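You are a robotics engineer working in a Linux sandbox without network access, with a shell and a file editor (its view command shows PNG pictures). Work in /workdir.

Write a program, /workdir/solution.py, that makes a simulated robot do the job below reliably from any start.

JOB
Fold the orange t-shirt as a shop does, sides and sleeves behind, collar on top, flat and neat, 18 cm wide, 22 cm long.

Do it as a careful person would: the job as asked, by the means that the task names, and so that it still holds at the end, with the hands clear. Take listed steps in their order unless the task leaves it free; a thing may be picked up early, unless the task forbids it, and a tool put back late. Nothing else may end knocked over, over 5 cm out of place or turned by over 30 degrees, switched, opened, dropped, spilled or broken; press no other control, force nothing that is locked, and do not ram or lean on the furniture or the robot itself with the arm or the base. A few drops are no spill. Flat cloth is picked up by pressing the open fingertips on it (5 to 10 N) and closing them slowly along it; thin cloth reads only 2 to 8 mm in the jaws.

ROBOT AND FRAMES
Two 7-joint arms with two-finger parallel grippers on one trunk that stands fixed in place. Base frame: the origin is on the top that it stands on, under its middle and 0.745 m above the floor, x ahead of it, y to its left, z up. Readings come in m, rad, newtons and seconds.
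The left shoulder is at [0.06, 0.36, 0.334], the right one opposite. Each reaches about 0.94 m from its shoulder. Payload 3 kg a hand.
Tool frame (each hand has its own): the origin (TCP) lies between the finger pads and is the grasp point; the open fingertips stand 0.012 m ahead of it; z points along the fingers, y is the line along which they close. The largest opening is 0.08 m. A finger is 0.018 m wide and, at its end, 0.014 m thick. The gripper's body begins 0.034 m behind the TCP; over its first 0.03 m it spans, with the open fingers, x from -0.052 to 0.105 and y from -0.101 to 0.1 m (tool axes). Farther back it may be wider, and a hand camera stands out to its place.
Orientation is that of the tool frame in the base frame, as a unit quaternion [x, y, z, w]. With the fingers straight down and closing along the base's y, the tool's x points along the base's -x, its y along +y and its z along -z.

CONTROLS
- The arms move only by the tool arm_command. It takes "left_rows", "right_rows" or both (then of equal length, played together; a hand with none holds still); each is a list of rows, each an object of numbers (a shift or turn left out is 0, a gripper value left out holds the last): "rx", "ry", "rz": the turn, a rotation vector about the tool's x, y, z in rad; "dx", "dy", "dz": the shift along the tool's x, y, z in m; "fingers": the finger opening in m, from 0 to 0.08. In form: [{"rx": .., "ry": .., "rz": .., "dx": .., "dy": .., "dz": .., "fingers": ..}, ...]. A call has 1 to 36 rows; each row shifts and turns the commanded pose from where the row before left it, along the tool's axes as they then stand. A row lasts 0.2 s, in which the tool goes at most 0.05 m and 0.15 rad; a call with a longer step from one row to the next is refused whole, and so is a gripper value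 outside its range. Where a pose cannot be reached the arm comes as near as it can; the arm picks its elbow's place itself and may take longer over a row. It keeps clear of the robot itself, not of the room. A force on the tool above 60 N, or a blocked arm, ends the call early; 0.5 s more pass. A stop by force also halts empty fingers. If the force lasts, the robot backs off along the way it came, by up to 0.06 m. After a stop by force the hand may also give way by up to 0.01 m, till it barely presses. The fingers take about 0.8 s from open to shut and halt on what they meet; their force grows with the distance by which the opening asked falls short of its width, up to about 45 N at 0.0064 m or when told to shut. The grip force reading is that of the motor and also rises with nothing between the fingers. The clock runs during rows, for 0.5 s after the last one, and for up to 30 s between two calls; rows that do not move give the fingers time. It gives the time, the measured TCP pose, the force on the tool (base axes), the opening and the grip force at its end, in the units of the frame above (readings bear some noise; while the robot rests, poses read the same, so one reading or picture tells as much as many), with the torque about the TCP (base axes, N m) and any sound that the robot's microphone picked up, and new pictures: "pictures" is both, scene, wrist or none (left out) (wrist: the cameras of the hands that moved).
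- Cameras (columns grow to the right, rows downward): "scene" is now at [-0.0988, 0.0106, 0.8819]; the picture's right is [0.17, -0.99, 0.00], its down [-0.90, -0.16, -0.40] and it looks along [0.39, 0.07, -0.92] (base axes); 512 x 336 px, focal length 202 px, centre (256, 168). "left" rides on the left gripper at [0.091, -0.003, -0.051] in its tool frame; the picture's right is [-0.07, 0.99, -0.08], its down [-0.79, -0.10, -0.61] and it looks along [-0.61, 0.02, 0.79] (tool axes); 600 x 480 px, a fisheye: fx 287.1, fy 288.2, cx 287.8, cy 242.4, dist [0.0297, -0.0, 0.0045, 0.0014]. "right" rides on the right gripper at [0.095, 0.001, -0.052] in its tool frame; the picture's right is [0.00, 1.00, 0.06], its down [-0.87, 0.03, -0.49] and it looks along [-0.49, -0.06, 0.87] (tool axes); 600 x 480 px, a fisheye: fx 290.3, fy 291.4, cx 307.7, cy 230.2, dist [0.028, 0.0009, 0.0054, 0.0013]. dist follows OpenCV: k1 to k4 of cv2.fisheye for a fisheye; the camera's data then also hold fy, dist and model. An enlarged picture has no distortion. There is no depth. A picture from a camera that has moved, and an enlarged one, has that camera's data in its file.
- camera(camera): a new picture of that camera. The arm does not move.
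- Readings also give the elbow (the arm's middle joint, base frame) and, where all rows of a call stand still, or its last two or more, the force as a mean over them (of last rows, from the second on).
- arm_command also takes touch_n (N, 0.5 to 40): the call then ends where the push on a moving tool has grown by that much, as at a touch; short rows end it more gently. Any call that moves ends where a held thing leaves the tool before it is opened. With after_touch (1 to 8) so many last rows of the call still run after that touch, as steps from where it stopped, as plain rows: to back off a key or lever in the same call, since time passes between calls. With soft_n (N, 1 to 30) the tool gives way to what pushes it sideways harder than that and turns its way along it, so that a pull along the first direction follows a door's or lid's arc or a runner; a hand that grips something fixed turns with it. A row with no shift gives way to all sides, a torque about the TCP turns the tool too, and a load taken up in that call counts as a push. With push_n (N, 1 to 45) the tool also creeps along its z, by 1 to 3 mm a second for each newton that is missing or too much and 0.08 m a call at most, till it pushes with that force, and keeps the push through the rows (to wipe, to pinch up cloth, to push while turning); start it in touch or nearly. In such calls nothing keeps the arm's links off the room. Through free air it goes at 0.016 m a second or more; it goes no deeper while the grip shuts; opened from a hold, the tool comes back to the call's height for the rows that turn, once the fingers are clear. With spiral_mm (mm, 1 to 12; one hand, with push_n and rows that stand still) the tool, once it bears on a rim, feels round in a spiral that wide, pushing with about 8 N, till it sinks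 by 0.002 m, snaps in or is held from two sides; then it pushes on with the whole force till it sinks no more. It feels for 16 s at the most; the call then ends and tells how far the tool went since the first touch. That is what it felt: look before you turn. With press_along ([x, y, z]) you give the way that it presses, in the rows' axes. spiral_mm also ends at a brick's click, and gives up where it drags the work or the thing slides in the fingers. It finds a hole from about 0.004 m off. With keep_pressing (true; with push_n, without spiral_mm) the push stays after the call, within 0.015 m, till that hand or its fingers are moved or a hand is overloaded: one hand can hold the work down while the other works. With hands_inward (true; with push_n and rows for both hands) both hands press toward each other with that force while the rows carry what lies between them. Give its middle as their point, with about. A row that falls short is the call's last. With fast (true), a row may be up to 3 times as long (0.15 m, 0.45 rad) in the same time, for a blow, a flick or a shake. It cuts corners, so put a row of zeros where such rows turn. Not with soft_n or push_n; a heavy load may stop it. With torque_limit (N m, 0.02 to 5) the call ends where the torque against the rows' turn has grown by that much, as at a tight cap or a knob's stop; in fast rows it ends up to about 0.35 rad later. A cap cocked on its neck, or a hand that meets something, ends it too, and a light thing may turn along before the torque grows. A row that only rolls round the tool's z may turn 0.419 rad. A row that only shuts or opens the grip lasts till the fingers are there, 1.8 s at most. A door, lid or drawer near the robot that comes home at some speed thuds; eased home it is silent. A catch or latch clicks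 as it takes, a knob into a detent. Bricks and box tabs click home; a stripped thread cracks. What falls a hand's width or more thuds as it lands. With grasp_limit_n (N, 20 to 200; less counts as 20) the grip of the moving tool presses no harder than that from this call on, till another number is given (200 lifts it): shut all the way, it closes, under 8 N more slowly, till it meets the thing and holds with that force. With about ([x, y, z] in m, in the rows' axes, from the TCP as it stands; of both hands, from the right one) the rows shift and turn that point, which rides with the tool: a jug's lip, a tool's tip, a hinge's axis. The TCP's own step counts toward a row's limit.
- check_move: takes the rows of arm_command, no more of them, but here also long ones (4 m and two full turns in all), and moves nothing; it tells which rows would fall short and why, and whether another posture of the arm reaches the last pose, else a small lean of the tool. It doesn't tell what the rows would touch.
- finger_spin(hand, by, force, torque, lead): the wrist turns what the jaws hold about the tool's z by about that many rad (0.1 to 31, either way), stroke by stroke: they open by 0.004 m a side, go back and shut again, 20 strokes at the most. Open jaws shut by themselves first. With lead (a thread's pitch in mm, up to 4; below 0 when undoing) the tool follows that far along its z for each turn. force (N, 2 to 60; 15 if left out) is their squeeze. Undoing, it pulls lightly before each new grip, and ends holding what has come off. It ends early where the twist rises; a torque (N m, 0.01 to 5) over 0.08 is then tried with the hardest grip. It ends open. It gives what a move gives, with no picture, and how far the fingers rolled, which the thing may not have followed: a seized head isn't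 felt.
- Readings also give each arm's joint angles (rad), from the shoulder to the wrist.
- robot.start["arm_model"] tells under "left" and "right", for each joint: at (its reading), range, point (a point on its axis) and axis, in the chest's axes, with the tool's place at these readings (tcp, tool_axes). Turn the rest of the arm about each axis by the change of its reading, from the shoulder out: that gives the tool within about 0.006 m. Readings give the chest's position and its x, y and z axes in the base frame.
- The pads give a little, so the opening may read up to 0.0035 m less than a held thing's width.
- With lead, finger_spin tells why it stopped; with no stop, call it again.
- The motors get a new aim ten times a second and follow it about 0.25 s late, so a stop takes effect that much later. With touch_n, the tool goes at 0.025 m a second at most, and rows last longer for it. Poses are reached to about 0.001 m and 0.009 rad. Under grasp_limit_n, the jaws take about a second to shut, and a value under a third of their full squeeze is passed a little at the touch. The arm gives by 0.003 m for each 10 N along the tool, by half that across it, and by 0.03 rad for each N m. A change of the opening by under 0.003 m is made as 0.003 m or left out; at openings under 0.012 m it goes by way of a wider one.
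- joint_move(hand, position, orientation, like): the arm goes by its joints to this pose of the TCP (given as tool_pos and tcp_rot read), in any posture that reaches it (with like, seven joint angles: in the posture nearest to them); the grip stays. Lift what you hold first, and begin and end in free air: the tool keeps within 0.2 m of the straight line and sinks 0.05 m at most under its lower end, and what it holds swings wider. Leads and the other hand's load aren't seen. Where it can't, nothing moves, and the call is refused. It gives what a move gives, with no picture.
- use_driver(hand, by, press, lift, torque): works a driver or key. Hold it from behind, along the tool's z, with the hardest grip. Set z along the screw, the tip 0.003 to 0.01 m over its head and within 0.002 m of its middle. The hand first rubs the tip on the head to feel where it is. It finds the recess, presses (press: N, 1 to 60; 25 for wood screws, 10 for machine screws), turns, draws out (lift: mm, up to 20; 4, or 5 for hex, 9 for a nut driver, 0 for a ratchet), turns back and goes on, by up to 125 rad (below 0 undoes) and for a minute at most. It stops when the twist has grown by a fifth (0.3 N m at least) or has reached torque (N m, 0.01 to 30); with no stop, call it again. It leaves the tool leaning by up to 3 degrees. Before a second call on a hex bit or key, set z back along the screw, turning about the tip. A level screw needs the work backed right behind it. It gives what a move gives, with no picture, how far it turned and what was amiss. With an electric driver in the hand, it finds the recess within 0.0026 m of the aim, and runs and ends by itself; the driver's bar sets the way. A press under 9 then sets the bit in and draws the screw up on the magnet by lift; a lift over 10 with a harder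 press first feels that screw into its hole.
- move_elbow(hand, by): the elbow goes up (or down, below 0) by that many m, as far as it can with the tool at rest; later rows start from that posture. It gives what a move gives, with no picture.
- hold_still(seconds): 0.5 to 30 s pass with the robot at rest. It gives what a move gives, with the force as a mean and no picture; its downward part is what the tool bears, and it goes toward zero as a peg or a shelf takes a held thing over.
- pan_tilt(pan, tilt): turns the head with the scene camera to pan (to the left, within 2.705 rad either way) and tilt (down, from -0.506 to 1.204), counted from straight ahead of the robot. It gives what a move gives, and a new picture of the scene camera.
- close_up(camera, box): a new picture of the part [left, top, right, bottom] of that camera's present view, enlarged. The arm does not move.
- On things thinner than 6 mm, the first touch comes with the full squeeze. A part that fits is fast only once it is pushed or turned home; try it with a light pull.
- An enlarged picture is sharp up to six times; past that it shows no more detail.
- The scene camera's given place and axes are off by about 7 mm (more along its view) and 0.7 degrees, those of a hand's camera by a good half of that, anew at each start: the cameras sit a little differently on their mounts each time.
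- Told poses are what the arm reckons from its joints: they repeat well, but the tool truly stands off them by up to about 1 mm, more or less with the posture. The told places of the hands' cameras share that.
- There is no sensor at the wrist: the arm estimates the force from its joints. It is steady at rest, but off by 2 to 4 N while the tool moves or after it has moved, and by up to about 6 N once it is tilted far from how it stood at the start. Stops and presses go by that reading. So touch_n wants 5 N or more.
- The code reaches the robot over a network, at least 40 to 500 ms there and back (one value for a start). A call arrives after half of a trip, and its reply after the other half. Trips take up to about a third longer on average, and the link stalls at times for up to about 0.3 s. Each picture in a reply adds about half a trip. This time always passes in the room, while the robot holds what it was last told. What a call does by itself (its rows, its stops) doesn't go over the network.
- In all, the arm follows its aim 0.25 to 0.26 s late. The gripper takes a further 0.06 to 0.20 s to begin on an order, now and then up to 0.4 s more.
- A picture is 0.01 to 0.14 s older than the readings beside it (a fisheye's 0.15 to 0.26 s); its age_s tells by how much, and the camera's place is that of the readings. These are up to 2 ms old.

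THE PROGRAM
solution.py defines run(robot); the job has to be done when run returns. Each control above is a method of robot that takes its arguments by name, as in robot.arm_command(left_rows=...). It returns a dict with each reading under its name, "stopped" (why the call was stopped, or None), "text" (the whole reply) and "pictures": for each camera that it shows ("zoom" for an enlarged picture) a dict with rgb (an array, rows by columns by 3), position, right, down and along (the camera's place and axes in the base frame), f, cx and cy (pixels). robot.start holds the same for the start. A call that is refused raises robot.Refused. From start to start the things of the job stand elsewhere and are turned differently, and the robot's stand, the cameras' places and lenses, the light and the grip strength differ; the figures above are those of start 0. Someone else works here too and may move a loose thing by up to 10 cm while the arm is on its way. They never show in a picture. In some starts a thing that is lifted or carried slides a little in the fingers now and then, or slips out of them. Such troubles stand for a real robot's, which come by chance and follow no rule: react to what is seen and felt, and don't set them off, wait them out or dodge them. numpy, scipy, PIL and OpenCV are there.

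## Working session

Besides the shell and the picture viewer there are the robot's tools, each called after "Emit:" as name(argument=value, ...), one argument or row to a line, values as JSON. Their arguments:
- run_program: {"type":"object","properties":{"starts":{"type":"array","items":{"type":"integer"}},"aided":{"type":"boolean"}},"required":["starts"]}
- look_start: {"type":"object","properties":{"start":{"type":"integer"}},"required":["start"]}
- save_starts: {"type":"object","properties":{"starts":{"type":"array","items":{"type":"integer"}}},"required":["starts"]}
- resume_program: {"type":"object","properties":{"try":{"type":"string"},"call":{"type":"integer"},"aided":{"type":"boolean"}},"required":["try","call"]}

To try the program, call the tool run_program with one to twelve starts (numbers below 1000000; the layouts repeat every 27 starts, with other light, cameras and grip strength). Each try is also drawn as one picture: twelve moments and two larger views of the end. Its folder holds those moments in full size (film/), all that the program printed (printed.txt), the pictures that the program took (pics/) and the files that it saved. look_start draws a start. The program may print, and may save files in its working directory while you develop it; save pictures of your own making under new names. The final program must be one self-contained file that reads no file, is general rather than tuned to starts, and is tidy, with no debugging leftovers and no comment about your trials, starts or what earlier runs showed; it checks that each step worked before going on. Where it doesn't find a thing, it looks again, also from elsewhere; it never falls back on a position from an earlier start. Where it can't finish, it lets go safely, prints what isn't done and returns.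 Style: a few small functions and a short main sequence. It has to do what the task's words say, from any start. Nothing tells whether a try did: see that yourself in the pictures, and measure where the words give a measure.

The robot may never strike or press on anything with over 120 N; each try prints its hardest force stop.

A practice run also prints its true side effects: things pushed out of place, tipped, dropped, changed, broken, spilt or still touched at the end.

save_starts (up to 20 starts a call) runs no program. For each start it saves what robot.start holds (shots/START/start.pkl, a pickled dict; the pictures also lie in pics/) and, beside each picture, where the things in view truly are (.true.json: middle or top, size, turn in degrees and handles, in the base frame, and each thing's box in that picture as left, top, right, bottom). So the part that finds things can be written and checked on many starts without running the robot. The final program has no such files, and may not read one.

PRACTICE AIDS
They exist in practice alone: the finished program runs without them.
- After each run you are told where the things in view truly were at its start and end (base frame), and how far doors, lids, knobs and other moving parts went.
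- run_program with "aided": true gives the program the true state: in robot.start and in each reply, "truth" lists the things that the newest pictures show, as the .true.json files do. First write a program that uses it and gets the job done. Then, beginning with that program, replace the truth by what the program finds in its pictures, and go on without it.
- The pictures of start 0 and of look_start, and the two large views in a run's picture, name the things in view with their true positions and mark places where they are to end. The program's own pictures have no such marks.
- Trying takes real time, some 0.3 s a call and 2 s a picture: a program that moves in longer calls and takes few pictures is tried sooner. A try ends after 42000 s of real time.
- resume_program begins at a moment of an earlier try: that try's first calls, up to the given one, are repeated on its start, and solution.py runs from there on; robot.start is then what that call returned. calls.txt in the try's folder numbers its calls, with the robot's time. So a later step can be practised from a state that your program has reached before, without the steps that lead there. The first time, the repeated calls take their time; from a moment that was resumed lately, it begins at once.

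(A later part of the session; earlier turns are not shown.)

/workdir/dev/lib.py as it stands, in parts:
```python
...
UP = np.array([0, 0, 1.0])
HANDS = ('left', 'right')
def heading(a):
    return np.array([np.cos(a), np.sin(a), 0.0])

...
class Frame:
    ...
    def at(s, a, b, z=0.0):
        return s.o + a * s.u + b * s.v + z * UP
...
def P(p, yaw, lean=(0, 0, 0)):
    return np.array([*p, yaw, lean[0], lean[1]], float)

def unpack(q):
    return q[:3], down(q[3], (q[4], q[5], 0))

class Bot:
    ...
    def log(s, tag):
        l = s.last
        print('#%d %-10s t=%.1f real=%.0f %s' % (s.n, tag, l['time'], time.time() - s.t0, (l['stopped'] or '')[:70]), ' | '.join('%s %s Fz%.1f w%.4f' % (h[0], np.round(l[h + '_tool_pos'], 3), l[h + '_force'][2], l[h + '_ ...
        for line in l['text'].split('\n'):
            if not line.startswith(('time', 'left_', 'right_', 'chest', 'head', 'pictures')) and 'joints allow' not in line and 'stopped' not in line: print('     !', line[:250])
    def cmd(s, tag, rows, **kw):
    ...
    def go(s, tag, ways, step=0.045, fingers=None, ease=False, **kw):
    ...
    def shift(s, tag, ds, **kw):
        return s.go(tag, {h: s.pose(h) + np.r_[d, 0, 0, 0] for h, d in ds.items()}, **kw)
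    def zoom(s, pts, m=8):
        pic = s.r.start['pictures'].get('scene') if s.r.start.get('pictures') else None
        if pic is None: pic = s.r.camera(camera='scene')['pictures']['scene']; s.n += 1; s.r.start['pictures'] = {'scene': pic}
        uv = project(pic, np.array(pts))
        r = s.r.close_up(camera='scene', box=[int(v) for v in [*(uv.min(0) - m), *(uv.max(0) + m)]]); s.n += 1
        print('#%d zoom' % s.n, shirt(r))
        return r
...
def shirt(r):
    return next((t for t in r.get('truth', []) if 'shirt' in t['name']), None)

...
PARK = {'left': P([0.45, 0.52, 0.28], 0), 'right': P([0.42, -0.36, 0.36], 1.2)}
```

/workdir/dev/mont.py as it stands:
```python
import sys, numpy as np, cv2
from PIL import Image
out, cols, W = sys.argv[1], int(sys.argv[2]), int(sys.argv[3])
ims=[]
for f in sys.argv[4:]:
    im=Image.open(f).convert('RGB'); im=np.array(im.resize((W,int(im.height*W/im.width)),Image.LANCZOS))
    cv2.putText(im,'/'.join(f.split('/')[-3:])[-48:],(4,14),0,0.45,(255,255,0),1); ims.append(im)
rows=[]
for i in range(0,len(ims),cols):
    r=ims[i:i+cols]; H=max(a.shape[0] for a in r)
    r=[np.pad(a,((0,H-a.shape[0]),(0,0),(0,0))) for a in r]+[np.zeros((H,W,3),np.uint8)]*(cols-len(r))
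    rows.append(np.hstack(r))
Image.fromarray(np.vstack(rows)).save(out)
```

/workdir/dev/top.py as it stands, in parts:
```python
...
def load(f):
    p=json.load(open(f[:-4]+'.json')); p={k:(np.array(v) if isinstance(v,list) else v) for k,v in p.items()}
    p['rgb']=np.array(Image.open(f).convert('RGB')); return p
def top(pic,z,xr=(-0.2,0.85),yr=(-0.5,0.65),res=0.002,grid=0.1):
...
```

View /workdir/dev/m.png

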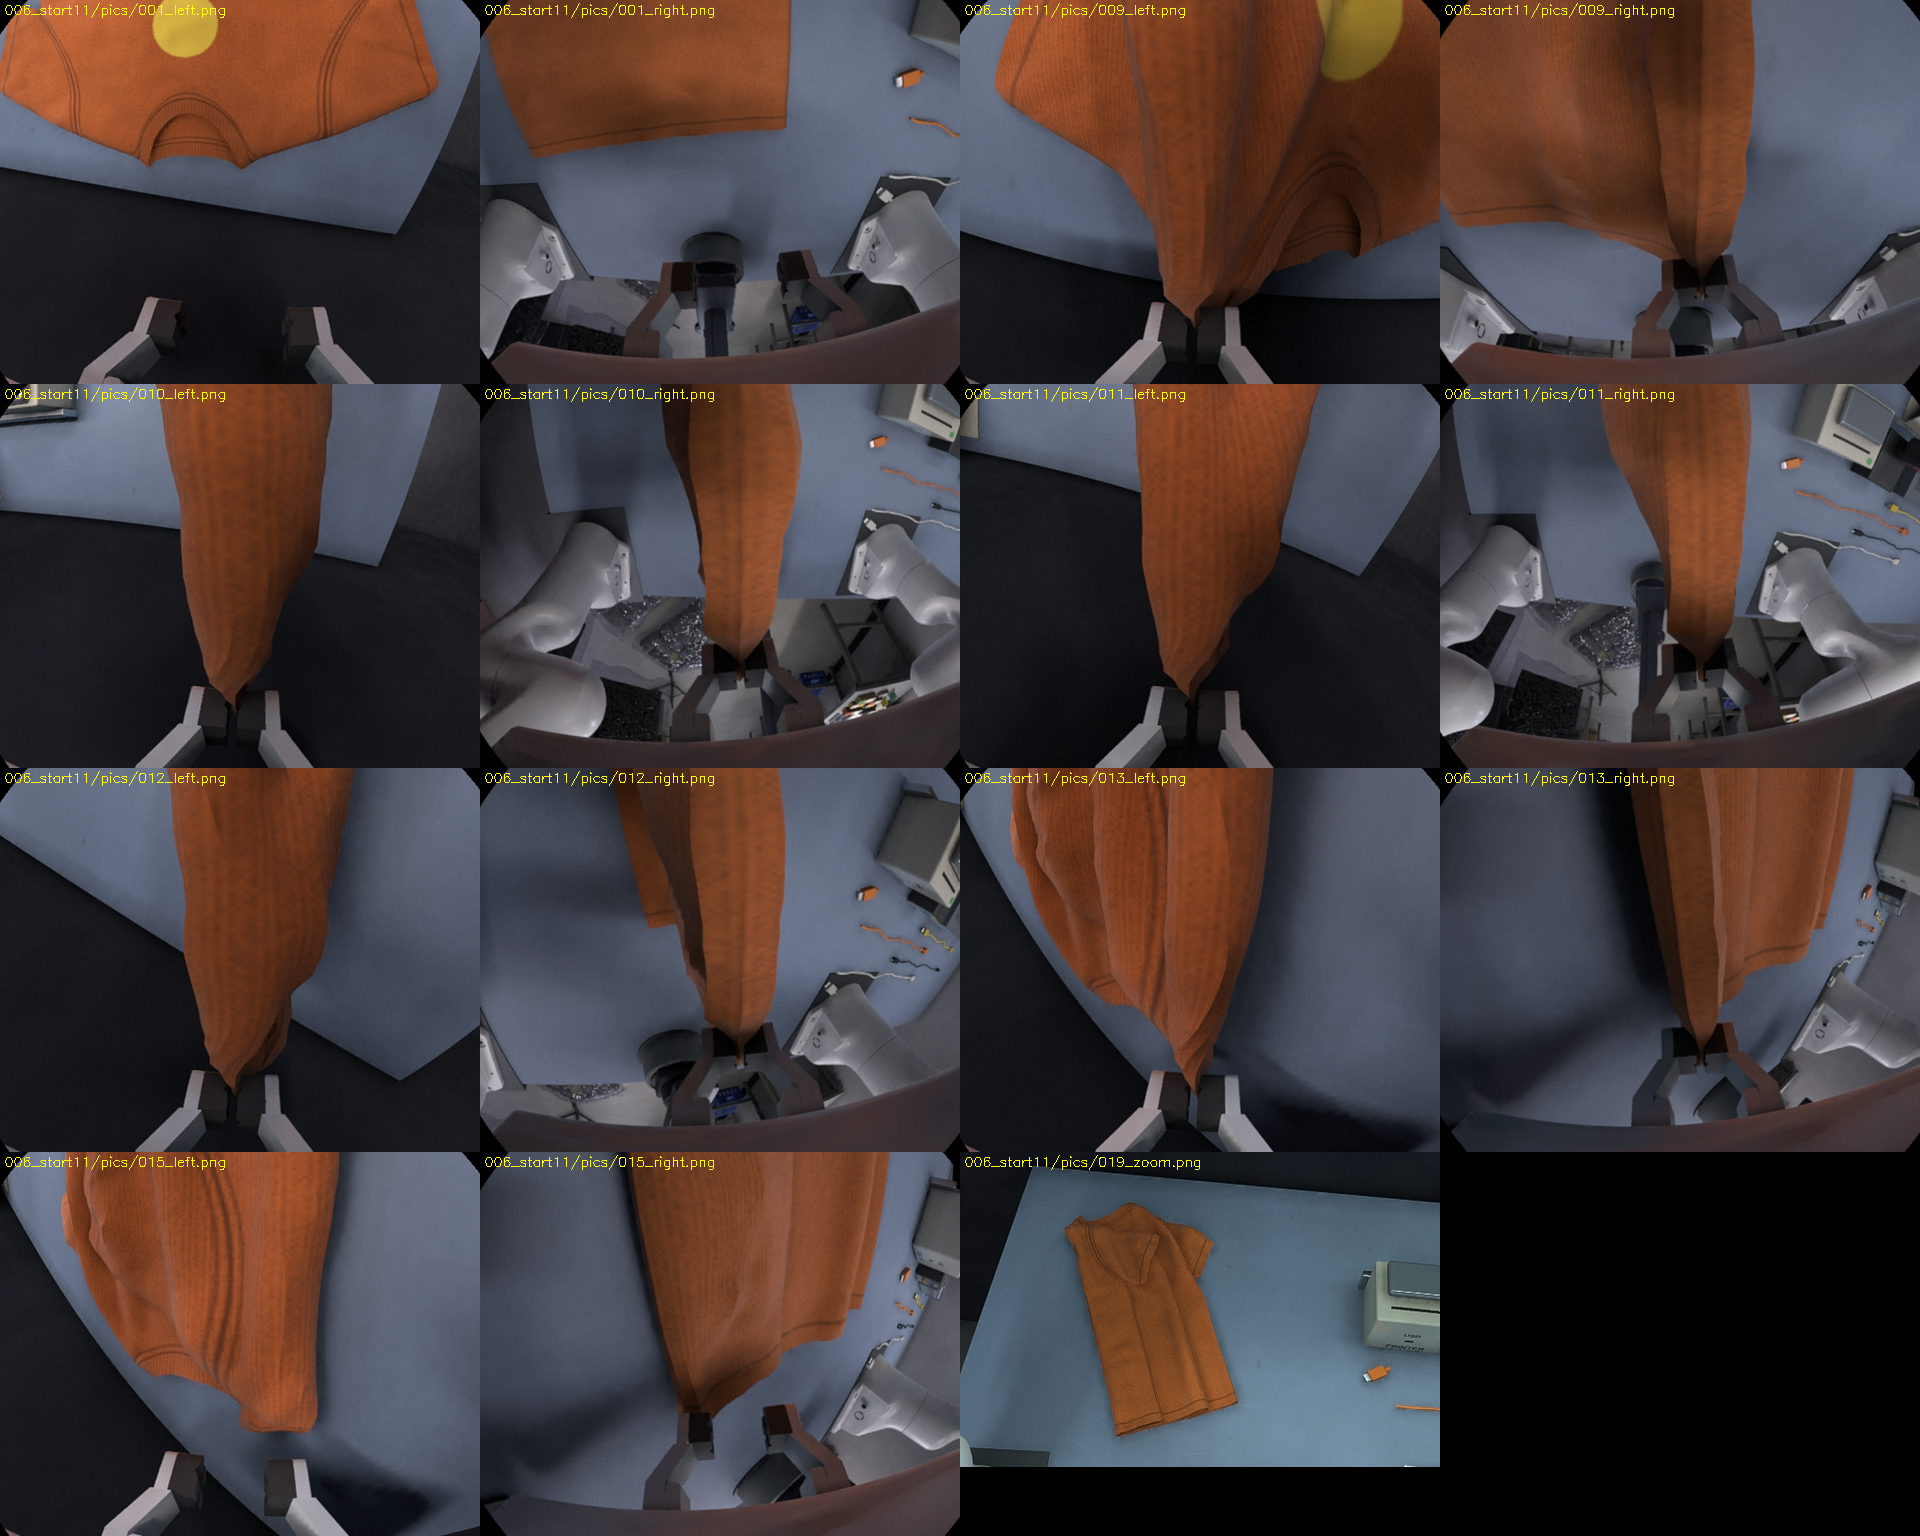

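View /workdir/runs/006_start11/film.png

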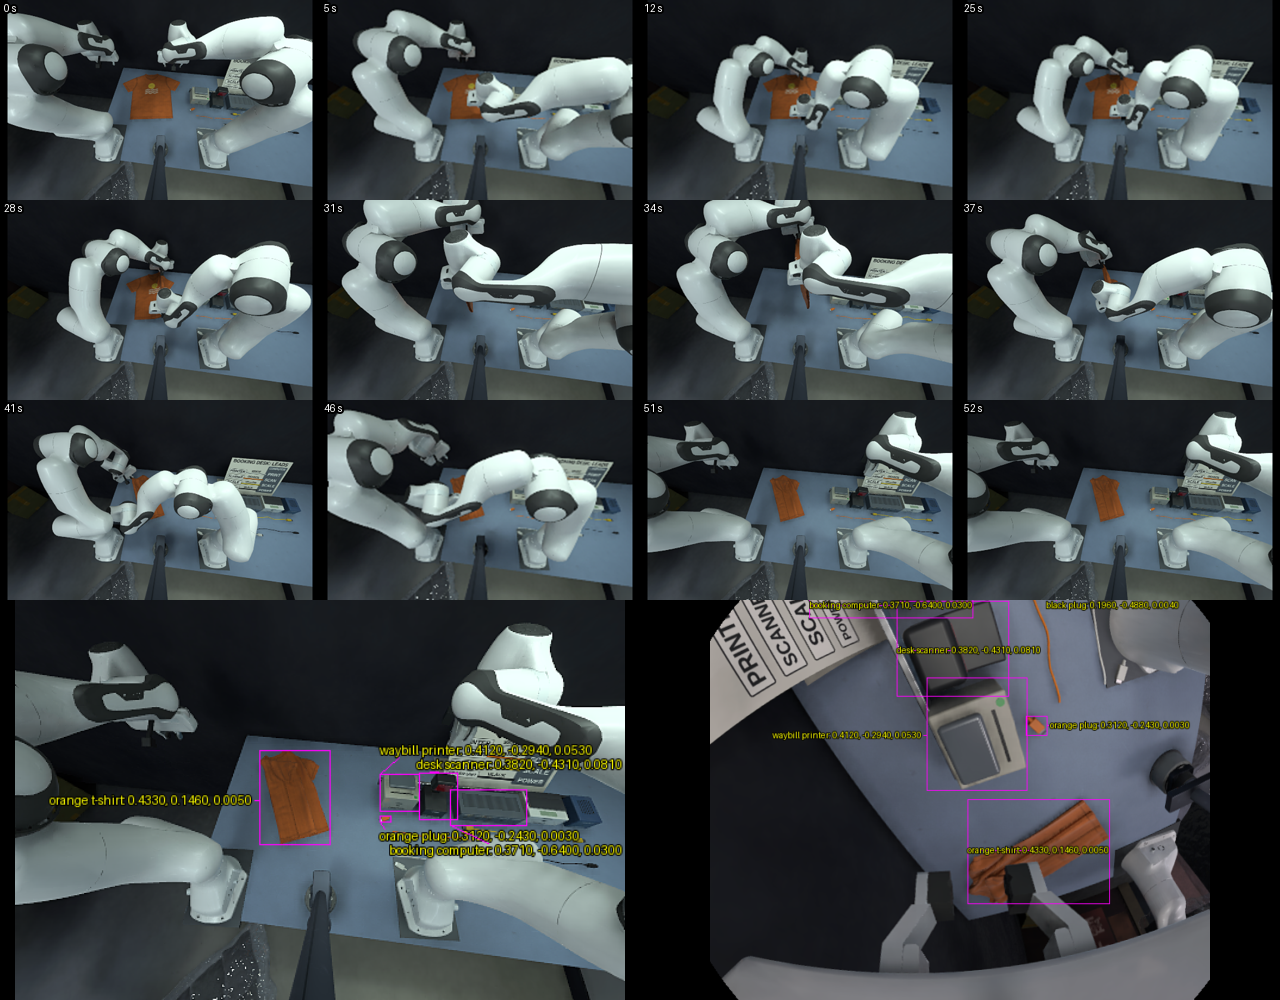

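```bash
cd /workdir && grep -n "#8" runs/006_start11/printed.txt; python3 - <<'EOF'
import sys; sys.path.insert(0,'/workdir/dev')
from top import *
ims=[]
for s in (0,11,2):
    d=pickle.load(open(f'shots/{s}/start.pkl','rb'))
    print(s,d['left_tool_pos'],d['right_tool_pos'])
    row=[]
    for cam,z in (('scene',0),('scene',-0.745),('left',0),('left',-0.745)):
        im=top(d['pictures'][cam],z,xr=(-0.2,1.2),yr=(-0.2,1.6),res=0.004)
        row.append((255*(im/255.)**0.5).astype(np.uint8))
    ims.append(np.hstack(row))
Image.fromarray(np.vstack(ims)).save('dev/m.png')
EOF
```

```text
8:#8 carry      t=33.6 real=196 stopped in row 8 (left hand): the force on the tool passed its limit a l [0.657 0.053 0.383] Fz1.1 w0.0037 | r [ 0.268 -0.025  0.384] Fz-1.6 w0.0037
0 [0.4271, 0.5188, 0.2679] [0.5977, -0.0554, 0.3307]
11 [0.5291, 0.414, 0.2516] [0.5149, -0.0576, 0.2712]
2 [0.4864, 0.3793, 0.3332] [0.5498, -0.0303, 0.2498]
```

View /workdir/dev/m.png

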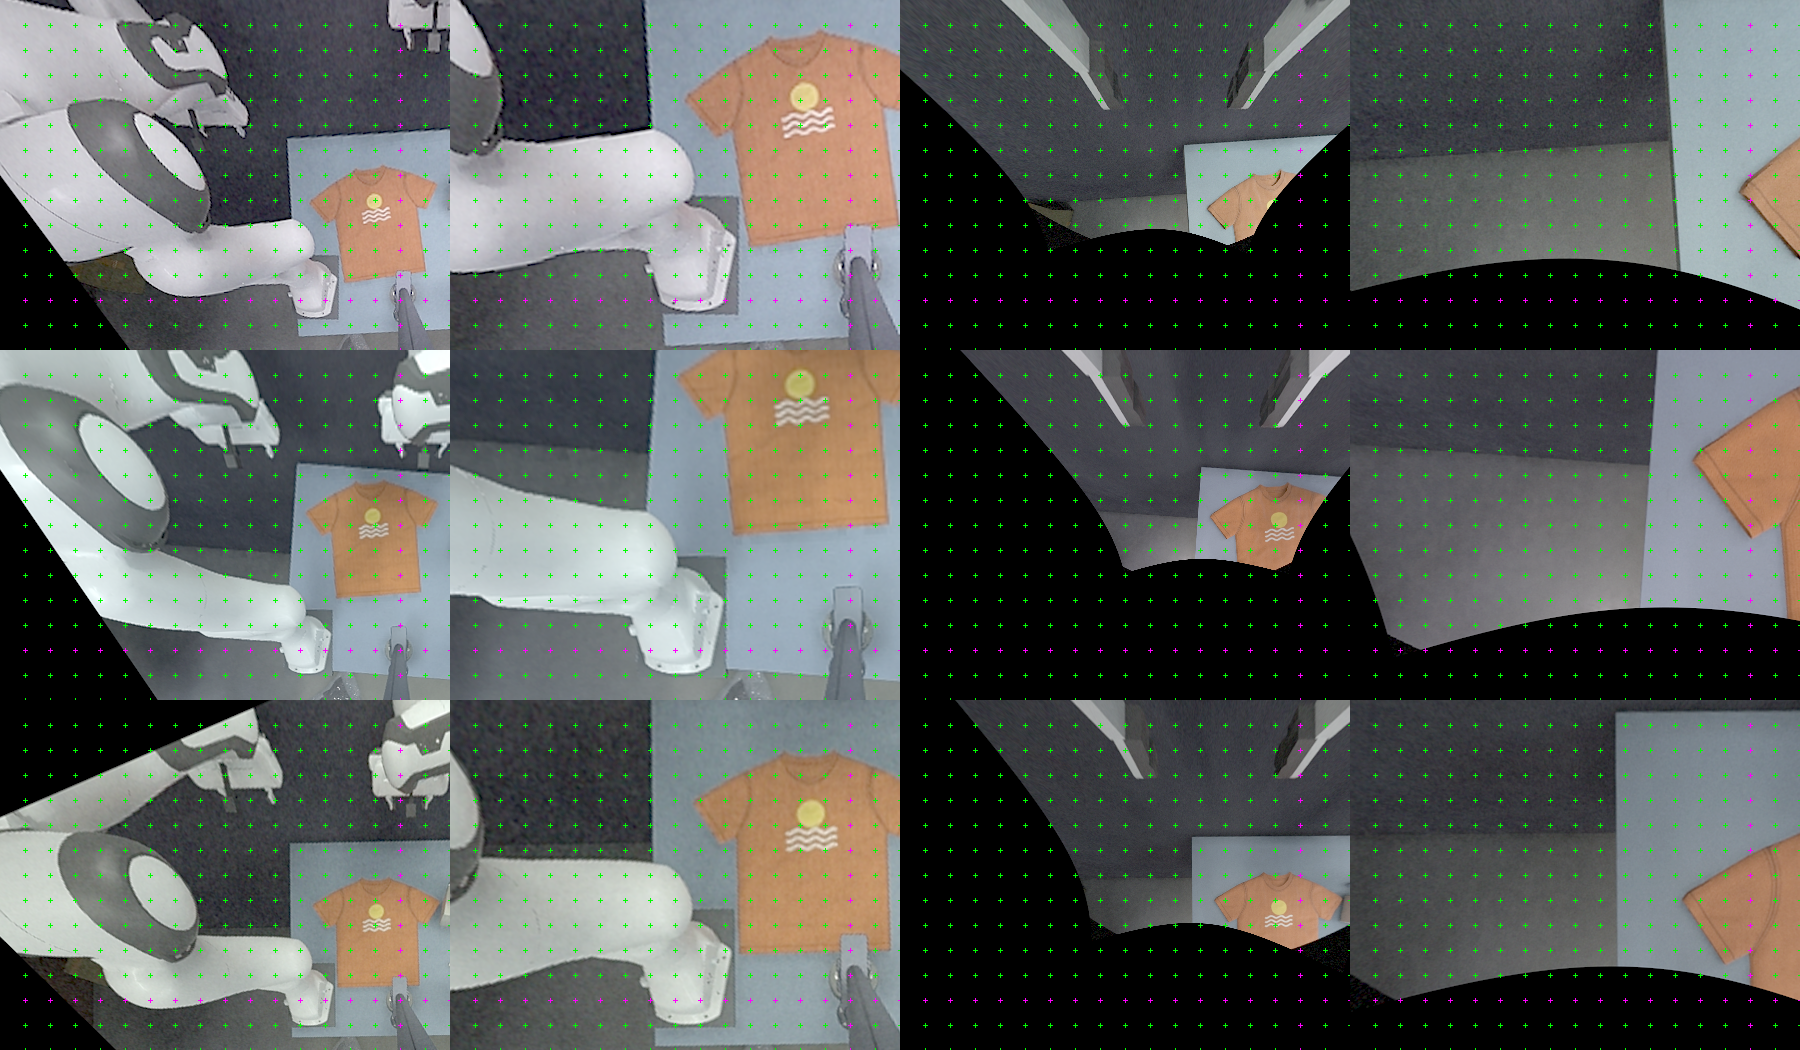

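```bash
cd /workdir && sed -i "s/'head', 'pictures'))/'head', 'pictures', 'stops so'))/" dev/lib.py && cat > dev/e2.py <<'EOF'

def run(robot):
    b = Bot(robot); z0 = -0.002
    G = {'left': (0.418, -0.09), 'right': (0.014, -0.09)}
    Y = {'left': 0, 'right': np.pi}
    T = Frame([0.2, 0.08, z0], 0.0)
    b.go('carry', {h: P(T.at(G[h][0], -0.27, 0.38), T.a + Y[h]) for h in G}, step=0.03, ease=True)
    b.cmd('wait', {h: [{}] * 3 for h in G}, pictures='scene')
    print(shirt(b.last))
    b.go('lay', {h: [P(T.at(G[h][0], y, z), T.a + Y[h], l * T.v) for y, z, l in ((-0.265, 0.345, 0), (-0.055, 0.16, 0))] for h in G}, step=0.025, ease=True, pictures='both')
    print(shirt(b.last))
    b.go('lay', {h: [P(T.at(G[h][0], y, z), T.a + Y[h], l * T.v) for y, z, l in ((0.04, 0.08, 0.2), (0.09, 0.03, 0.35))] for h in G}, step=0.02, ease=True, pictures='both')
    print(shirt(b.last))
    b.cmd('open', {h: [dict(fingers=0.025), {}] for h in G})
    b.shift('off', {h: 0.01 * T.v + 0.05 * UP for h in G}, step=0.02)
    b.shift('up', {h: 0.15 * UP for h in G}, pictures='wrist')
    b.go('park', PARK, pictures='scene')
    b.zoom([T.at(a, c) for a in (0, 0.45) for c in (-0.26, 0.12)])
EOF
cat dev/lib.py dev/e2.py > solution.py
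```

```text
(no output)
```

Emit:
resume_program(
  try="runs/006_start11",
  call=7,
  aided=true,
)

```text
start 11: the program ran to its end; ended at 53 s after 9 calls; force stops 0; side effects: none; picture: runs/007_start11/film.png
truly, at the start (base frame, m): orange t-shirt middle [0.447, 0.099, 0.0], its own corners (two of the hem, then the upper outer ends) [[0.202, 0.246, 0.0], [0.229, -0.086, 0.0], [0.581, -0.144, 0.001], [0.54, 0.359, 0.001]], the middle of its top edge [0.649, 0.115, 0.0], 100% lying open; waybill printer middle [0.412, -0.294, 0.053], turned -94.0 degrees; orange plug middle [0.312, -0.243, 0.003], turned 26.0 degrees; desk scanner middle [0.382, -0.431, 0.081], turned -96.0 degrees
truly, at the end (base frame, m): orange t-shirt middle [0.429, 0.063, 0.002], its own corners (two of the hem, then the upper outer ends) [[0.197, -0.059, -0.001], [0.202, 0.111, 0.006], [0.547, 0.023, 0.012], [0.53, -0.146, 0.0]], the middle of its top edge [0.626, 0.09, 0.0], 77% lying open; desk scanner middle [0.382, -0.431, 0.081], turned -96.0 degrees; waybill printer middle [0.412, -0.294, 0.053], turned -94.0 degrees; orange plug middle [0.312, -0.243, 0.003], turned 26.0 degrees; booking computer middle [0.371, -0.64, 0.03], turned -93.0 degrees; black plug middle [0.196, -0.488, 0.004], turned -4.0 degrees
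#1 carry      t=34.8 real=16  l [ 0.619 -0.158  0.379] Fz0.9 w0.0038 | r [ 0.215 -0.172  0.378] Fz-0.8 w0.0037
     ! left hand out of reach, approached as far as the arm can: row 12 (row 12: the arm is stretched; short by 0.011 m and 0.0 rad)
#2 wait       t=36.1 real=21  l [ 0.619 -0.158  0.379] Fz1.0 w0.0038 | r [ 0.215 -0.171  0.378] Fz-0.8 w0.0037
{'name': 'orange t-shirt', 'centre': [0.431, -0.161, 0.253], 'corners': [[0.645, -0.157, 0.34], [0.201, -0.164, 0.319], [0.201, -0.191, 0.127], [0.645, -0.161, 0.231]], 'top_z': 0.378, 'own_corners': [[0.199, -0.18, 0.128], [0.202, -0.183, 0.31], [0.553, -0.174, 0.222], [0.539, -0.137, 0.035]], 'lies_open': 0.13, 'neck': [0.629, -0.16, 0.286]}
#3 lay        t=37.4 real=29  l [ 0.616 -0.174  0.355] Fz2.4 w0.0038 | r [ 0.215 -0.183  0.349] Fz0.9 w0.0037
     ! left hand out of reach, approached as far as the arm can: row 3 (row 3: the arm is stretched; short by 0.01 m and 0.0 rad)
{'name': 'orange t-shirt', 'centre': [0.432, -0.178, 0.226], 'corners': [[0.643, -0.174, 0.317], [0.202, -0.176, 0.313], [0.202, -0.209, 0.099], [0.645, -0.181, 0.209]], 'top_z': 0.352, 'own_corners': [[0.201, -0.197, 0.099], [0.202, -0.195, 0.281], [0.555, -0.192, 0.197], [0.544, -0.168, 0.01]], 'lies_open': 0.12, 'neck': [0.628, -0.178, 0.263]}
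#4 lay        t=43.6 real=62  l [0.618 0.169 0.027] Fz0.6 w0.0037 | r [0.212 0.17  0.029] Fz-0.7 w0.0037
{'name': 'orange t-shirt', 'centre': [0.429, 0.062, 0.003], 'corners': [[0.622, 0.168, 0.021], [0.199, 0.17, 0.026], [0.197, -0.066, 0.009], [0.538, -0.138, 0.003]], 'top_z': 0.029, 'own_corners': [[0.196, -0.059, -0.001], [0.2, 0.11, 0.006], [0.547, 0.024, 0.012], [0.53, -0.146, 0.0]], 'lies_open': 0.75, 'neck': [0.626, 0.09, 0.0]}
#5 open       t=45.3 real=71  l [0.618 0.168 0.027] Fz0.6 w0.0247 | r [0.212 0.17  0.029] Fz-0.6 w0.0247
#6 off        t=46.6 real=76  l [0.617 0.179 0.076] Fz0.3 w0.0247 | r [0.212 0.18  0.079] Fz-0.7 w0.0247
#7 up         t=48.4 real=78  l [0.616 0.18  0.226] Fz0.2 w0.0247 | r [0.211 0.179 0.229] Fz-1.8 w0.0247
#8 park       t=52.7 real=80  l [0.444 0.518 0.276] Fz-0.8 w0.0247 | r [ 0.423 -0.359  0.36 ] Fz-0.1 w0.0247
#9 zoom {'name': 'orange t-shirt', 'centre': [0.429, 0.063, 0.002], 'corners': [[0.62, 0.175, 0.018], [0.203, 0.188, 0.007], [0.197, -0.065, 0.009], [0.538, -0.138, 0.003]], 'top_z': 0.019, 'own_corners': [[0.197, -0.059, -0.001], [0.202, 0.111, 0.006], [0.547, 0.023, 0.012], [0.53, -0.146, 0.0]], 'lies_open': 0.77, 'neck': [0.626, 0.09, 0.0]}
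```

```bash
cd /workdir; R=runs/007_start11/pics; ls $R/*.png | tr '\n' ' '; cat runs/007_start11/calls.txt | tail -3; python3 dev/mont.py dev/m.png 3 640 $(ls $R/*.png | grep -v scene | tail -3) 
```

```text
runs/007_start11/pics/011_left.png runs/007_start11/pics/011_right.png runs/007_start11/pics/011_scene.png runs/007_start11/pics/013_scene.png runs/007_start11/pics/014_left.png runs/007_start11/pics/014_right.png runs/007_start11/pics/014_scene.png runs/007_start11/pics/015_left.png runs/007_start11/pics/015_right.png runs/007_start11/pics/015_scene.png runs/007_start11/pics/018_left.png runs/007_start11/pics/018_right.png runs/007_start11/pics/019_scene.png runs/007_start11/pics/020_zoom.png 14 48.4 s arm_command
15 52.7 s arm_command
16 53.0 s close_up
```

View /workdir/dev/m.png

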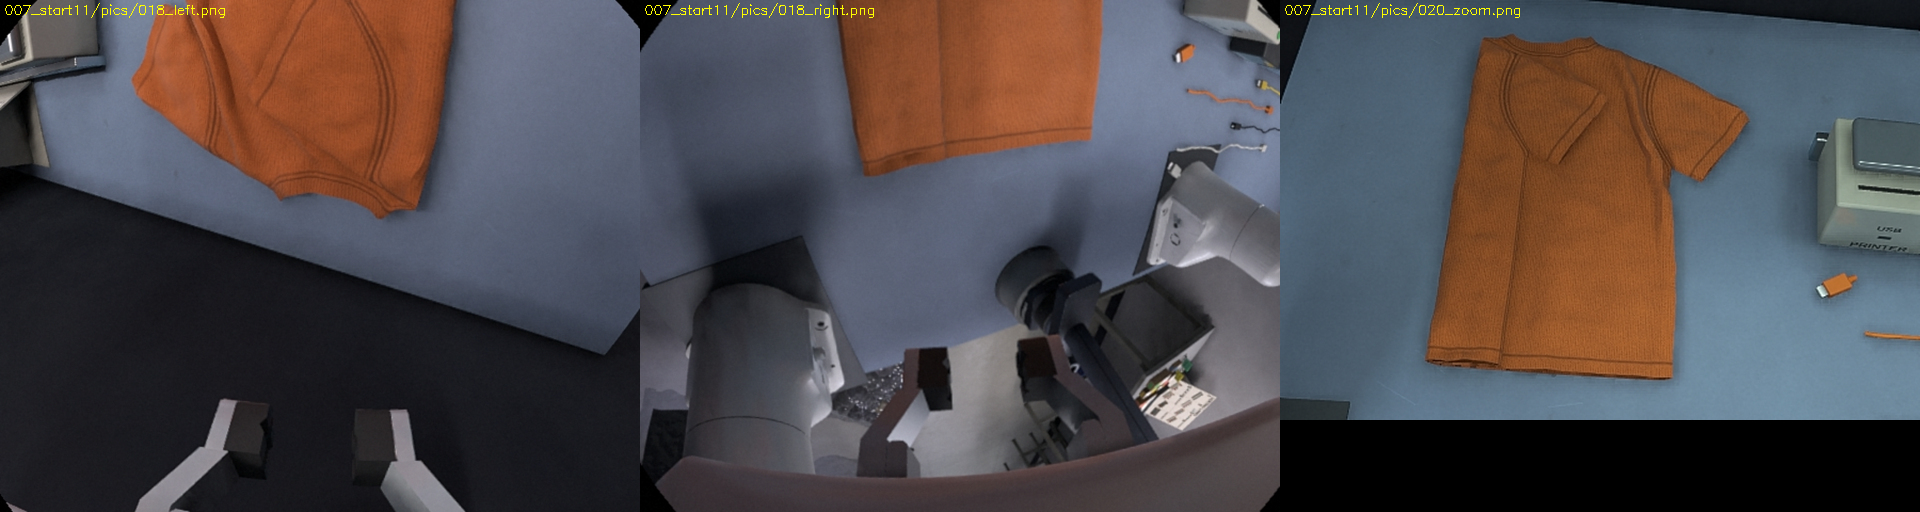

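```bash
cd /workdir && cat >> dev/lib.py <<'EOF'

def brief(r):
    s = shirt(r)
    if s: print('    own', s['own_corners'], 'neck', s['neck'], 'top', s['top_z'], 'corners', s['corners'])
EOF
cat > dev/e3.py <<'EOF'

def run(robot):
    b = Bot(robot); z0 = -0.002
    G = {'left': (0.418, -0.09), 'right': (0.014, -0.09)}
    Y = {'left': 0, 'right': np.pi}
    T = Frame([0.2, 0.08, z0], 0.0)
    def way(*pts): return {h: [P(T.at(G[h][0], y, z), T.a + Y[h], l * T.v) for y, z, l in pts] for h in G}
    b.go('carry', way((-0.13, 0.37, 0)), step=0.03, ease=True)
    b.go('lay', way((-0.125, 0.345, 0), (0.11, 0.16, 0), (0.14, 0.15, 0)), step=0.025, ease=True, pictures='both')
    brief(b.last)
    b.go('back', way((0.07, 0.165, 0)), step=0.02, ease=True, pictures='both')
    brief(b.last)
    b.go('back', way((-0.03, 0.1, -0.15), (-0.085, 0.035, -0.35)), step=0.02, ease=True, pictures='both')
    brief(b.last)
    b.cmd('open', {h: [dict(fingers=0.025), {}] for h in G})
    b.shift('off', {h: -0.01 * T.v + 0.05 * UP for h in G}, step=0.02)
    b.shift('up', {h: 0.15 * UP for h in G}, pictures='wrist')
    b.go('park', PARK, pictures='scene')
    b.zoom([T.at(a, c) for a in (0, 0.45) for c in (-0.12, 0.12)])
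EOF
cat dev/lib.py dev/e3.py > solution.py
```

```text
(no output)
```

Emit:
resume_program(
  try="runs/006_start11",
  call=7,
  aided=true,
)

```text
start 11: the program ran to its end; ended at 55 s after 9 calls; force stops 0; side effects: none; picture: runs/008_start11/film.png
truly, at the start (base frame, m): orange t-shirt middle [0.447, 0.099, 0.0], its own corners (two of the hem, then the upper outer ends) [[0.202, 0.246, 0.0], [0.229, -0.086, 0.0], [0.581, -0.144, 0.001], [0.54, 0.359, 0.001]], the middle of its top edge [0.649, 0.115, 0.0], 100% lying open; waybill printer middle [0.412, -0.294, 0.053], turned -94.0 degrees; orange plug middle [0.312, -0.243, 0.003], turned 26.0 degrees; desk scanner middle [0.382, -0.431, 0.081], turned -96.0 degrees
truly, at the end (base frame, m): orange t-shirt middle [0.431, 0.066, 0.005], its own corners (two of the hem, then the upper outer ends) [[0.202, 0.068, -0.001], [0.205, 0.03, -0.001], [0.552, 0.129, 0.004], [0.529, -0.017, -0.001]], the middle of its top edge [0.629, 0.078, 0.0], 48% lying open; desk scanner middle [0.382, -0.431, 0.081], turned -96.0 degrees; waybill printer middle [0.412, -0.294, 0.053], turned -94.0 degrees; orange plug middle [0.312, -0.243, 0.003], turned 26.0 degrees; booking computer middle [0.371, -0.64, 0.03], turned -93.0 degrees; black plug middle [0.196, -0.488, 0.004], turned -4.0 degrees
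#1 carry      t=33.9 real=12  l [ 0.619 -0.05   0.368] Fz2.1 w0.0038 | r [ 0.214 -0.05   0.368] Fz-1.3 w0.0037
#2 lay        t=38.1 real=35  l [0.618 0.221 0.148] Fz2.1 w0.0038 | r [0.214 0.22  0.148] Fz-0.1 w0.0037
    own [[0.199, 0.075, -0.001], [0.202, 0.201, 0.081], [0.551, 0.159, 0.007], [0.529, -0.01, -0.001]] neck [0.629, 0.204, 0.057] top 0.147 corners [[0.644, 0.223, 0.108], [0.201, 0.228, 0.124], [0.199, 0.074, 0.011], [0.537, -0.002, 0.002]]
#3 back       t=40.4 real=46  l [0.618 0.15  0.162] Fz0.8 w0.0038 | r [0.214 0.15  0.164] Fz-1.7 w0.0037
    own [[0.199, 0.075, -0.001], [0.201, 0.14, 0.096], [0.55, 0.152, 0.008], [0.529, -0.01, -0.001]] neck [0.63, 0.154, 0.07] top 0.163 corners [[0.647, 0.165, 0.017], [0.197, 0.166, 0.021], [0.199, 0.074, 0.011], [0.537, -0.002, 0.002]]
#4 back       t=44.1 real=66  l [ 0.618 -0.005  0.033] Fz1.8 w0.0038 | r [ 0.215 -0.004  0.033] Fz0.8 w0.0037
    own [[0.2, 0.069, -0.001], [0.204, 0.03, -0.001], [0.552, 0.129, 0.005], [0.528, -0.017, -0.001]] neck [0.629, 0.076, 0.0] top 0.031 corners [[0.63, 0.144, 0.003], [0.198, 0.147, 0.003], [0.202, -0.004, 0.03], [0.623, -0.002, 0.028]]
#5 open       t=45.8 real=75  l [ 0.618 -0.005  0.033] Fz1.9 w0.0248 | r [ 0.215 -0.004  0.033] Fz1.0 w0.0247
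#6 off        t=47.0 real=80  l [ 0.618 -0.015  0.083] Fz0.5 w0.0248 | r [ 0.215 -0.014  0.084] Fz-0.7 w0.0247
#7 up         t=50.7 real=84  l [ 0.619 -0.014  0.233] Fz2.1 w0.0248 | r [ 0.214 -0.014  0.233] Fz-0.8 w0.0247
#8 park       t=54.9 real=86  l [0.448 0.52  0.28 ] Fz1.3 w0.0248 | r [ 0.421 -0.359  0.361] Fz-0.9 w0.0247
#9 zoom {'name': 'orange t-shirt', 'centre': [0.431, 0.066, 0.005], 'corners': [[0.645, 0.13, 0.006], [0.199, 0.146, 0.003], [0.209, -0.023, 0.016], [0.618, -0.013, 0.006]], 'top_z': 0.018, 'own_corners': [[0.202, 0.068, -0.001], [0.205, 0.03, -0.001], [0.552, 0.129, 0.004], [0.529, -0.017, -0.001]], 'lies_open': 0.48, 'neck': [0.629, 0.078, 0.0]}
```

```bash
cd /workdir; R=runs/008_start11/pics; python3 dev/mont.py dev/m.png 3 560 $(ls $R/*.png | grep -v scene | tail -9) 
```

```text
(no output)
```

View /workdir/dev/m.png

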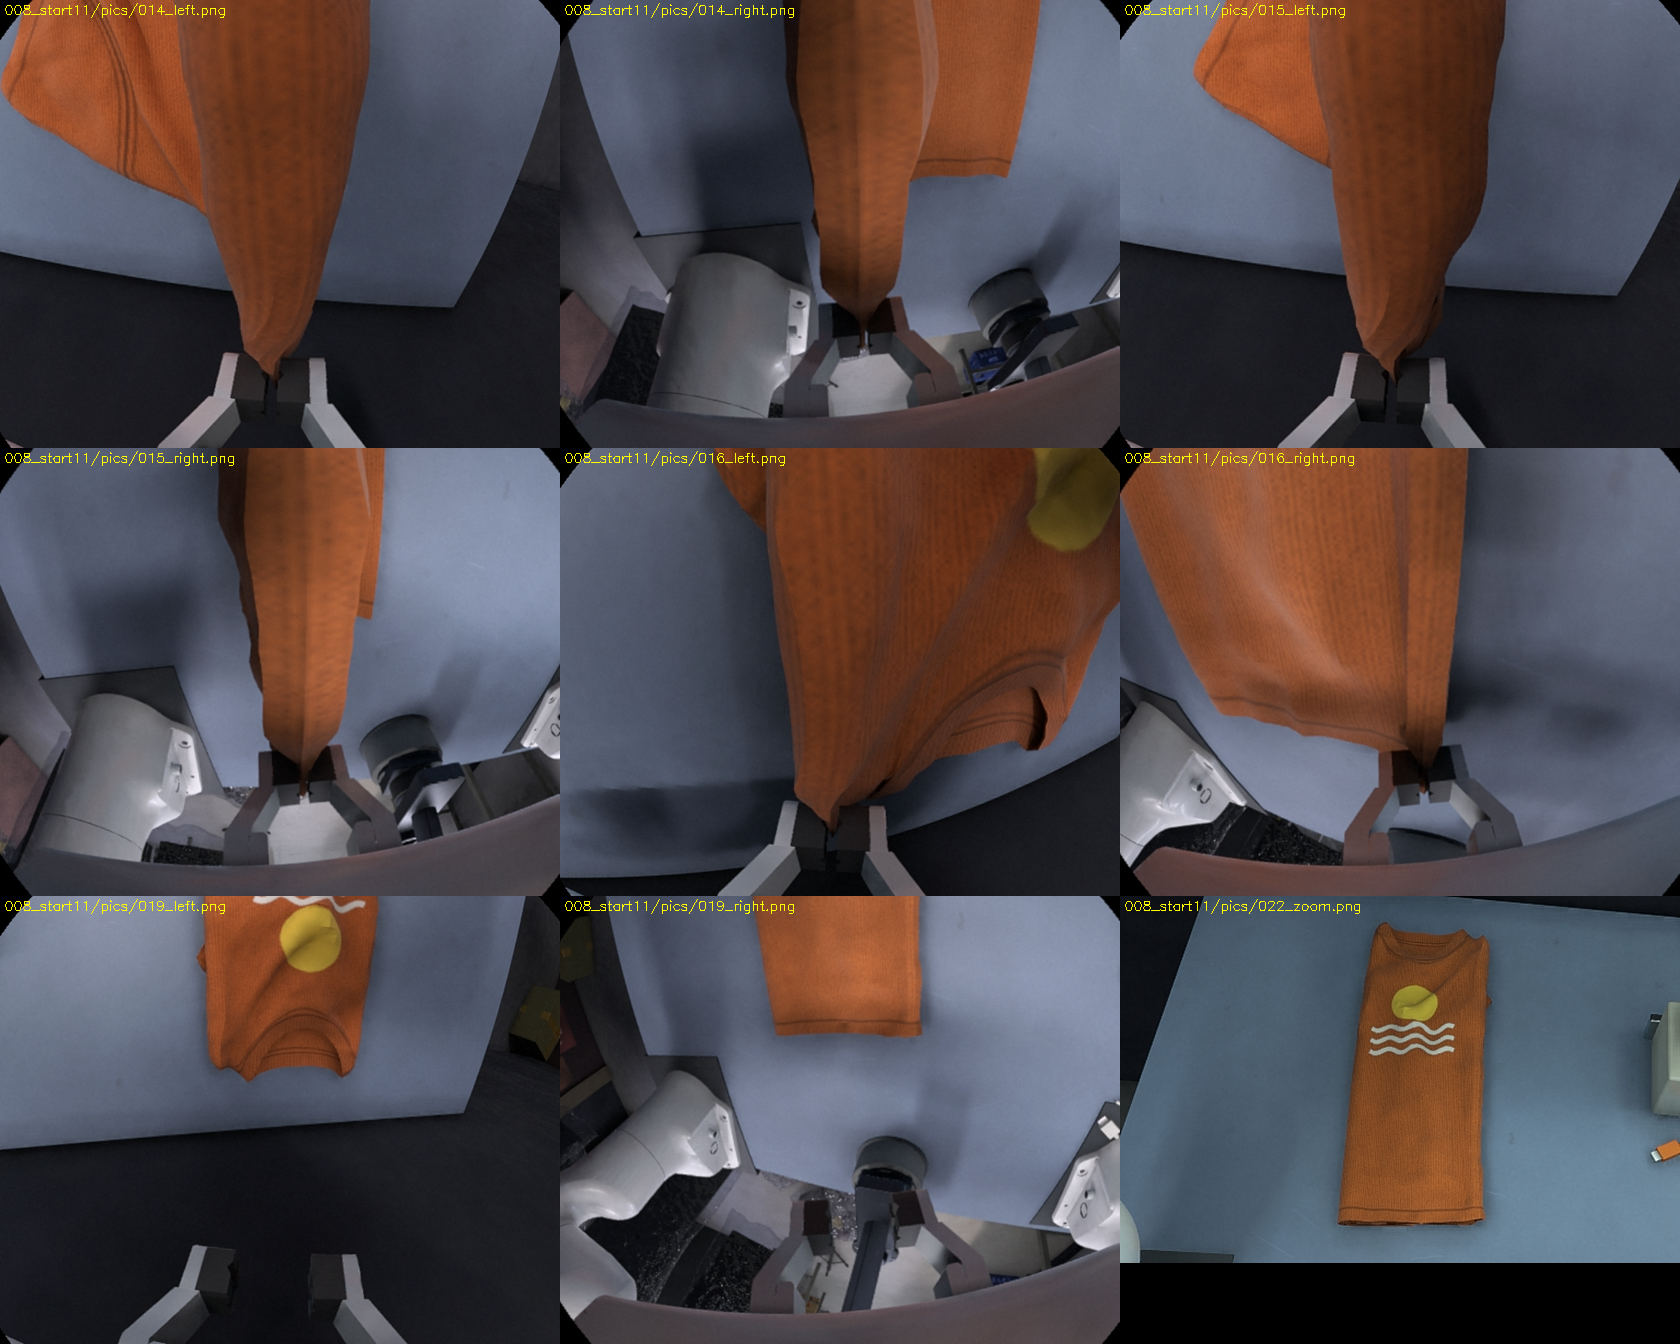

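```bash
cd /workdir && cat > dev/e4.py <<'EOF'

def chk(b, ways):
    rows = {}
    for h, w in ways.items():
        p, R = b.aim[h]; rows[h + '_rows'] = []
        for q in w:
            q, Q = unpack(q)
            rows[h + '_rows'].append(dict(zip(('dx', 'dy', 'dz', 'rx', 'ry', 'rz'), map(float, [*R.inv().apply(q - p), *(R.inv() * Q).as_rotvec()])))); p, R = q, Q
    r = b.r.check_move(**rows)
    return r

def run(robot):
    b = Bot(robot); Y = np.array([0, 1., 0]); X = np.array([1., 0, 0])
    b.go('a', {'left': P([0.4, 0.3, 0.2], -np.pi / 2), 'right': P([0.4, -0.06, 0.2], np.pi / 2)})
    for lean in (0, 0.1, 0.2):
        ds = [0.12, 0.1, 0.09, 0.08, 0.075, 0.07, 0.065, 0.06, 0.055, 0.05, 0.045]
        r = chk(b, {h: [P([0.4, 0.1 + s * d, 0.02], -s * np.pi / 2, s * lean * Y) for d in ds] for h, s in zip(HANDS, (1, -1))})
        print(lean, ds, list(r), r['text'][:600])
    b.go('a', {h: P([0.4, 0.1 + s * 0.07, 0.2], -s * np.pi / 2, s * 0.1 * Y) for h, s in zip(HANDS, (1, -1))}, pictures='both')
    b.go('a', {'left': P([0.4, 0.3, 0.2], -np.pi / 2), 'right': P([0.4, -0.06, 0.2], np.pi / 2)})
    b.go('a', {'left': P([0.55, 0.3, 0.2], 0), 'right': P([0.25, 0, 0.2], np.pi)})
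    xs = [0.2, 0.17, 0.16, 0.15, 0.14, 0.13, 0.12, 0.11, 0.1, 0.09, 0.08]
    for y in (-0.08, 0, 0.08, 0.16, 0.2):
        for z in (0.012, 0.1, 0.2, 0.37):
            r = chk(b, {'right': [P([x, y, z], np.pi) for x in xs]})
            print(y, z, r['text'][:200])
    b.go('a', {'left': P([0.5, 0.3, 0.1], 0.5, 0.0 * X), 'right': P([0.2, 0, 0.1], np.pi)})
    b.go('a', {'left': P([0.42, 0.28, 0.1], -2.4, 0.6 * heading(0.74))}, pictures='both')
EOF
cat dev/lib.py dev/e4.py > solution.py
```

```text
(no output)
```

Emit:
run_program(
  starts=[11],
  aided=true,
)

```text
start 11: the program ran to its end; ended at 20 s after 29 calls; force stops 0; side effects: none; picture: runs/009_start11/film.png
truly, at the start (base frame, m): orange t-shirt middle [0.447, 0.099, 0.0], its own corners (two of the hem, then the upper outer ends) [[0.202, 0.246, 0.0], [0.229, -0.086, 0.0], [0.581, -0.144, 0.001], [0.54, 0.359, 0.001]], the middle of its top edge [0.649, 0.115, 0.0], 100% lying open; waybill printer middle [0.412, -0.294, 0.053], turned -94.0 degrees; orange plug middle [0.312, -0.243, 0.003], turned 26.0 degrees; desk scanner middle [0.382, -0.431, 0.081], turned -96.0 degrees
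truly, at the end (base frame, m): orange t-shirt middle [0.447, 0.099, 0.0], its own corners (two of the hem, then the upper outer ends) [[0.202, 0.246, 0.0], [0.229, -0.086, 0.0], [0.581, -0.144, 0.001], [0.54, 0.359, 0.001]], the middle of its top edge [0.649, 0.115, 0.0], 100% lying open; orange plug middle [0.312, -0.243, 0.003], turned 26.0 degrees; white plug middle [0.124, -0.284, 0.003], turned -29.0 degrees; waybill printer middle [0.412, -0.294, 0.053], turned -94.0 degrees
 Fz-0.8 w0.0800
#4 a          t=9.4 real=7  l [0.55 0.3  0.2 ] Fz3.0 w0.0800 | r [0.25  0.    0.201] Fz-0.7 w0.0800
-0.08 0.012 every row is in reach
-0.08 0.1 every row is in reach
-0.08 0.2 every row is in reach
-0.08 0.37 every row is in reach
0 0.012 right hand would fall short: row 11 (row 11: the arm would meet the robot's body; short by 0.006 m and 0.0 rad; no clear posture reaches the last pose from here; it does with the tool turned by [-0.19
0 0.1 every row is in reach
0 0.2 every row is in reach
0 0.37 every row is in reach
0.08 0.012 every row is in reach
0.08 0.1 every row is in reach
0.08 0.2 every row is in reach
0.08 0.37 every row is in reach
0.16 0.012 right hand would fall short: row 9, 10, 11 (row 9: the arm would meet the robot's body; short by 0.006 m and 0.0 rad; no clear posture reaches the last pose from here; it does with the tool turned by 
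0.16 0.1 right hand would fall short: row 9, 10, 11 (row 9: the arm would meet the robot's body; short by 0.006 m and 0.0 rad; no clear posture reaches the last pose from here; it does with the tool turned by 
0.16 0.2 right hand would fall short: row 5, 6, 7, 8, 9, 10, 11 (row 5: the arm would meet the other arm; short by 0.011 m and 0.0 rad; no clear posture reaches the last pose from here; it does with the tool t
0.16 0.37 right hand would fall short: row 8, 9, 10, 11 (row 8: the arm would meet the other arm; short by 0.013 m and 0.0 rad; no clear posture reaches the last pose from here; it does with the tool turned by 
0.2 0.012 right hand would fall short: row 3, 4, 5, 6, 7, 8, 9, 10, 11 (row 3: the arm would meet the robot's body; short by 0.005 m and 0.0 rad; no clear posture reaches the last pose from here)
0.2 0.1 right hand would fall short: row 4, 5, 6, 7, 8, 9, 10, 11 (row 4: the arm would meet the robot's body; short by 0.012 m and 0.0 rad; no clear posture reaches the last pose from here; it does with the 
0.2 0.2 right hand would fall short: row 3, 4, 5, 6, 7, 8, 9, 10, 11 (row 3: the arm would meet the other arm; short by 0.005 m and 0.0 rad; no clear posture reaches the last pose from here)
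0.2 0.37 right hand would fall short: row 2, 3, 4, 5, 6, 7, 8, 9, 10, 11 (row 2: the arm would meet the other arm; short by 0.011 m and 0.0 rad; no clear posture reaches the last pose from here)
#5 a          t=13.8 real=11  l [0.5 0.3 0.1] Fz2.8 w0.0800 | r [0.2 0.  0.1] Fz-0.3 w0.0800
#6 a          t=19.7 real=15  l [0.42 0.28 0.1 ] Fz0.4 w0.0800 | r [ 0.2   -0.     0.101] Fz-0.4 w0.0800
```

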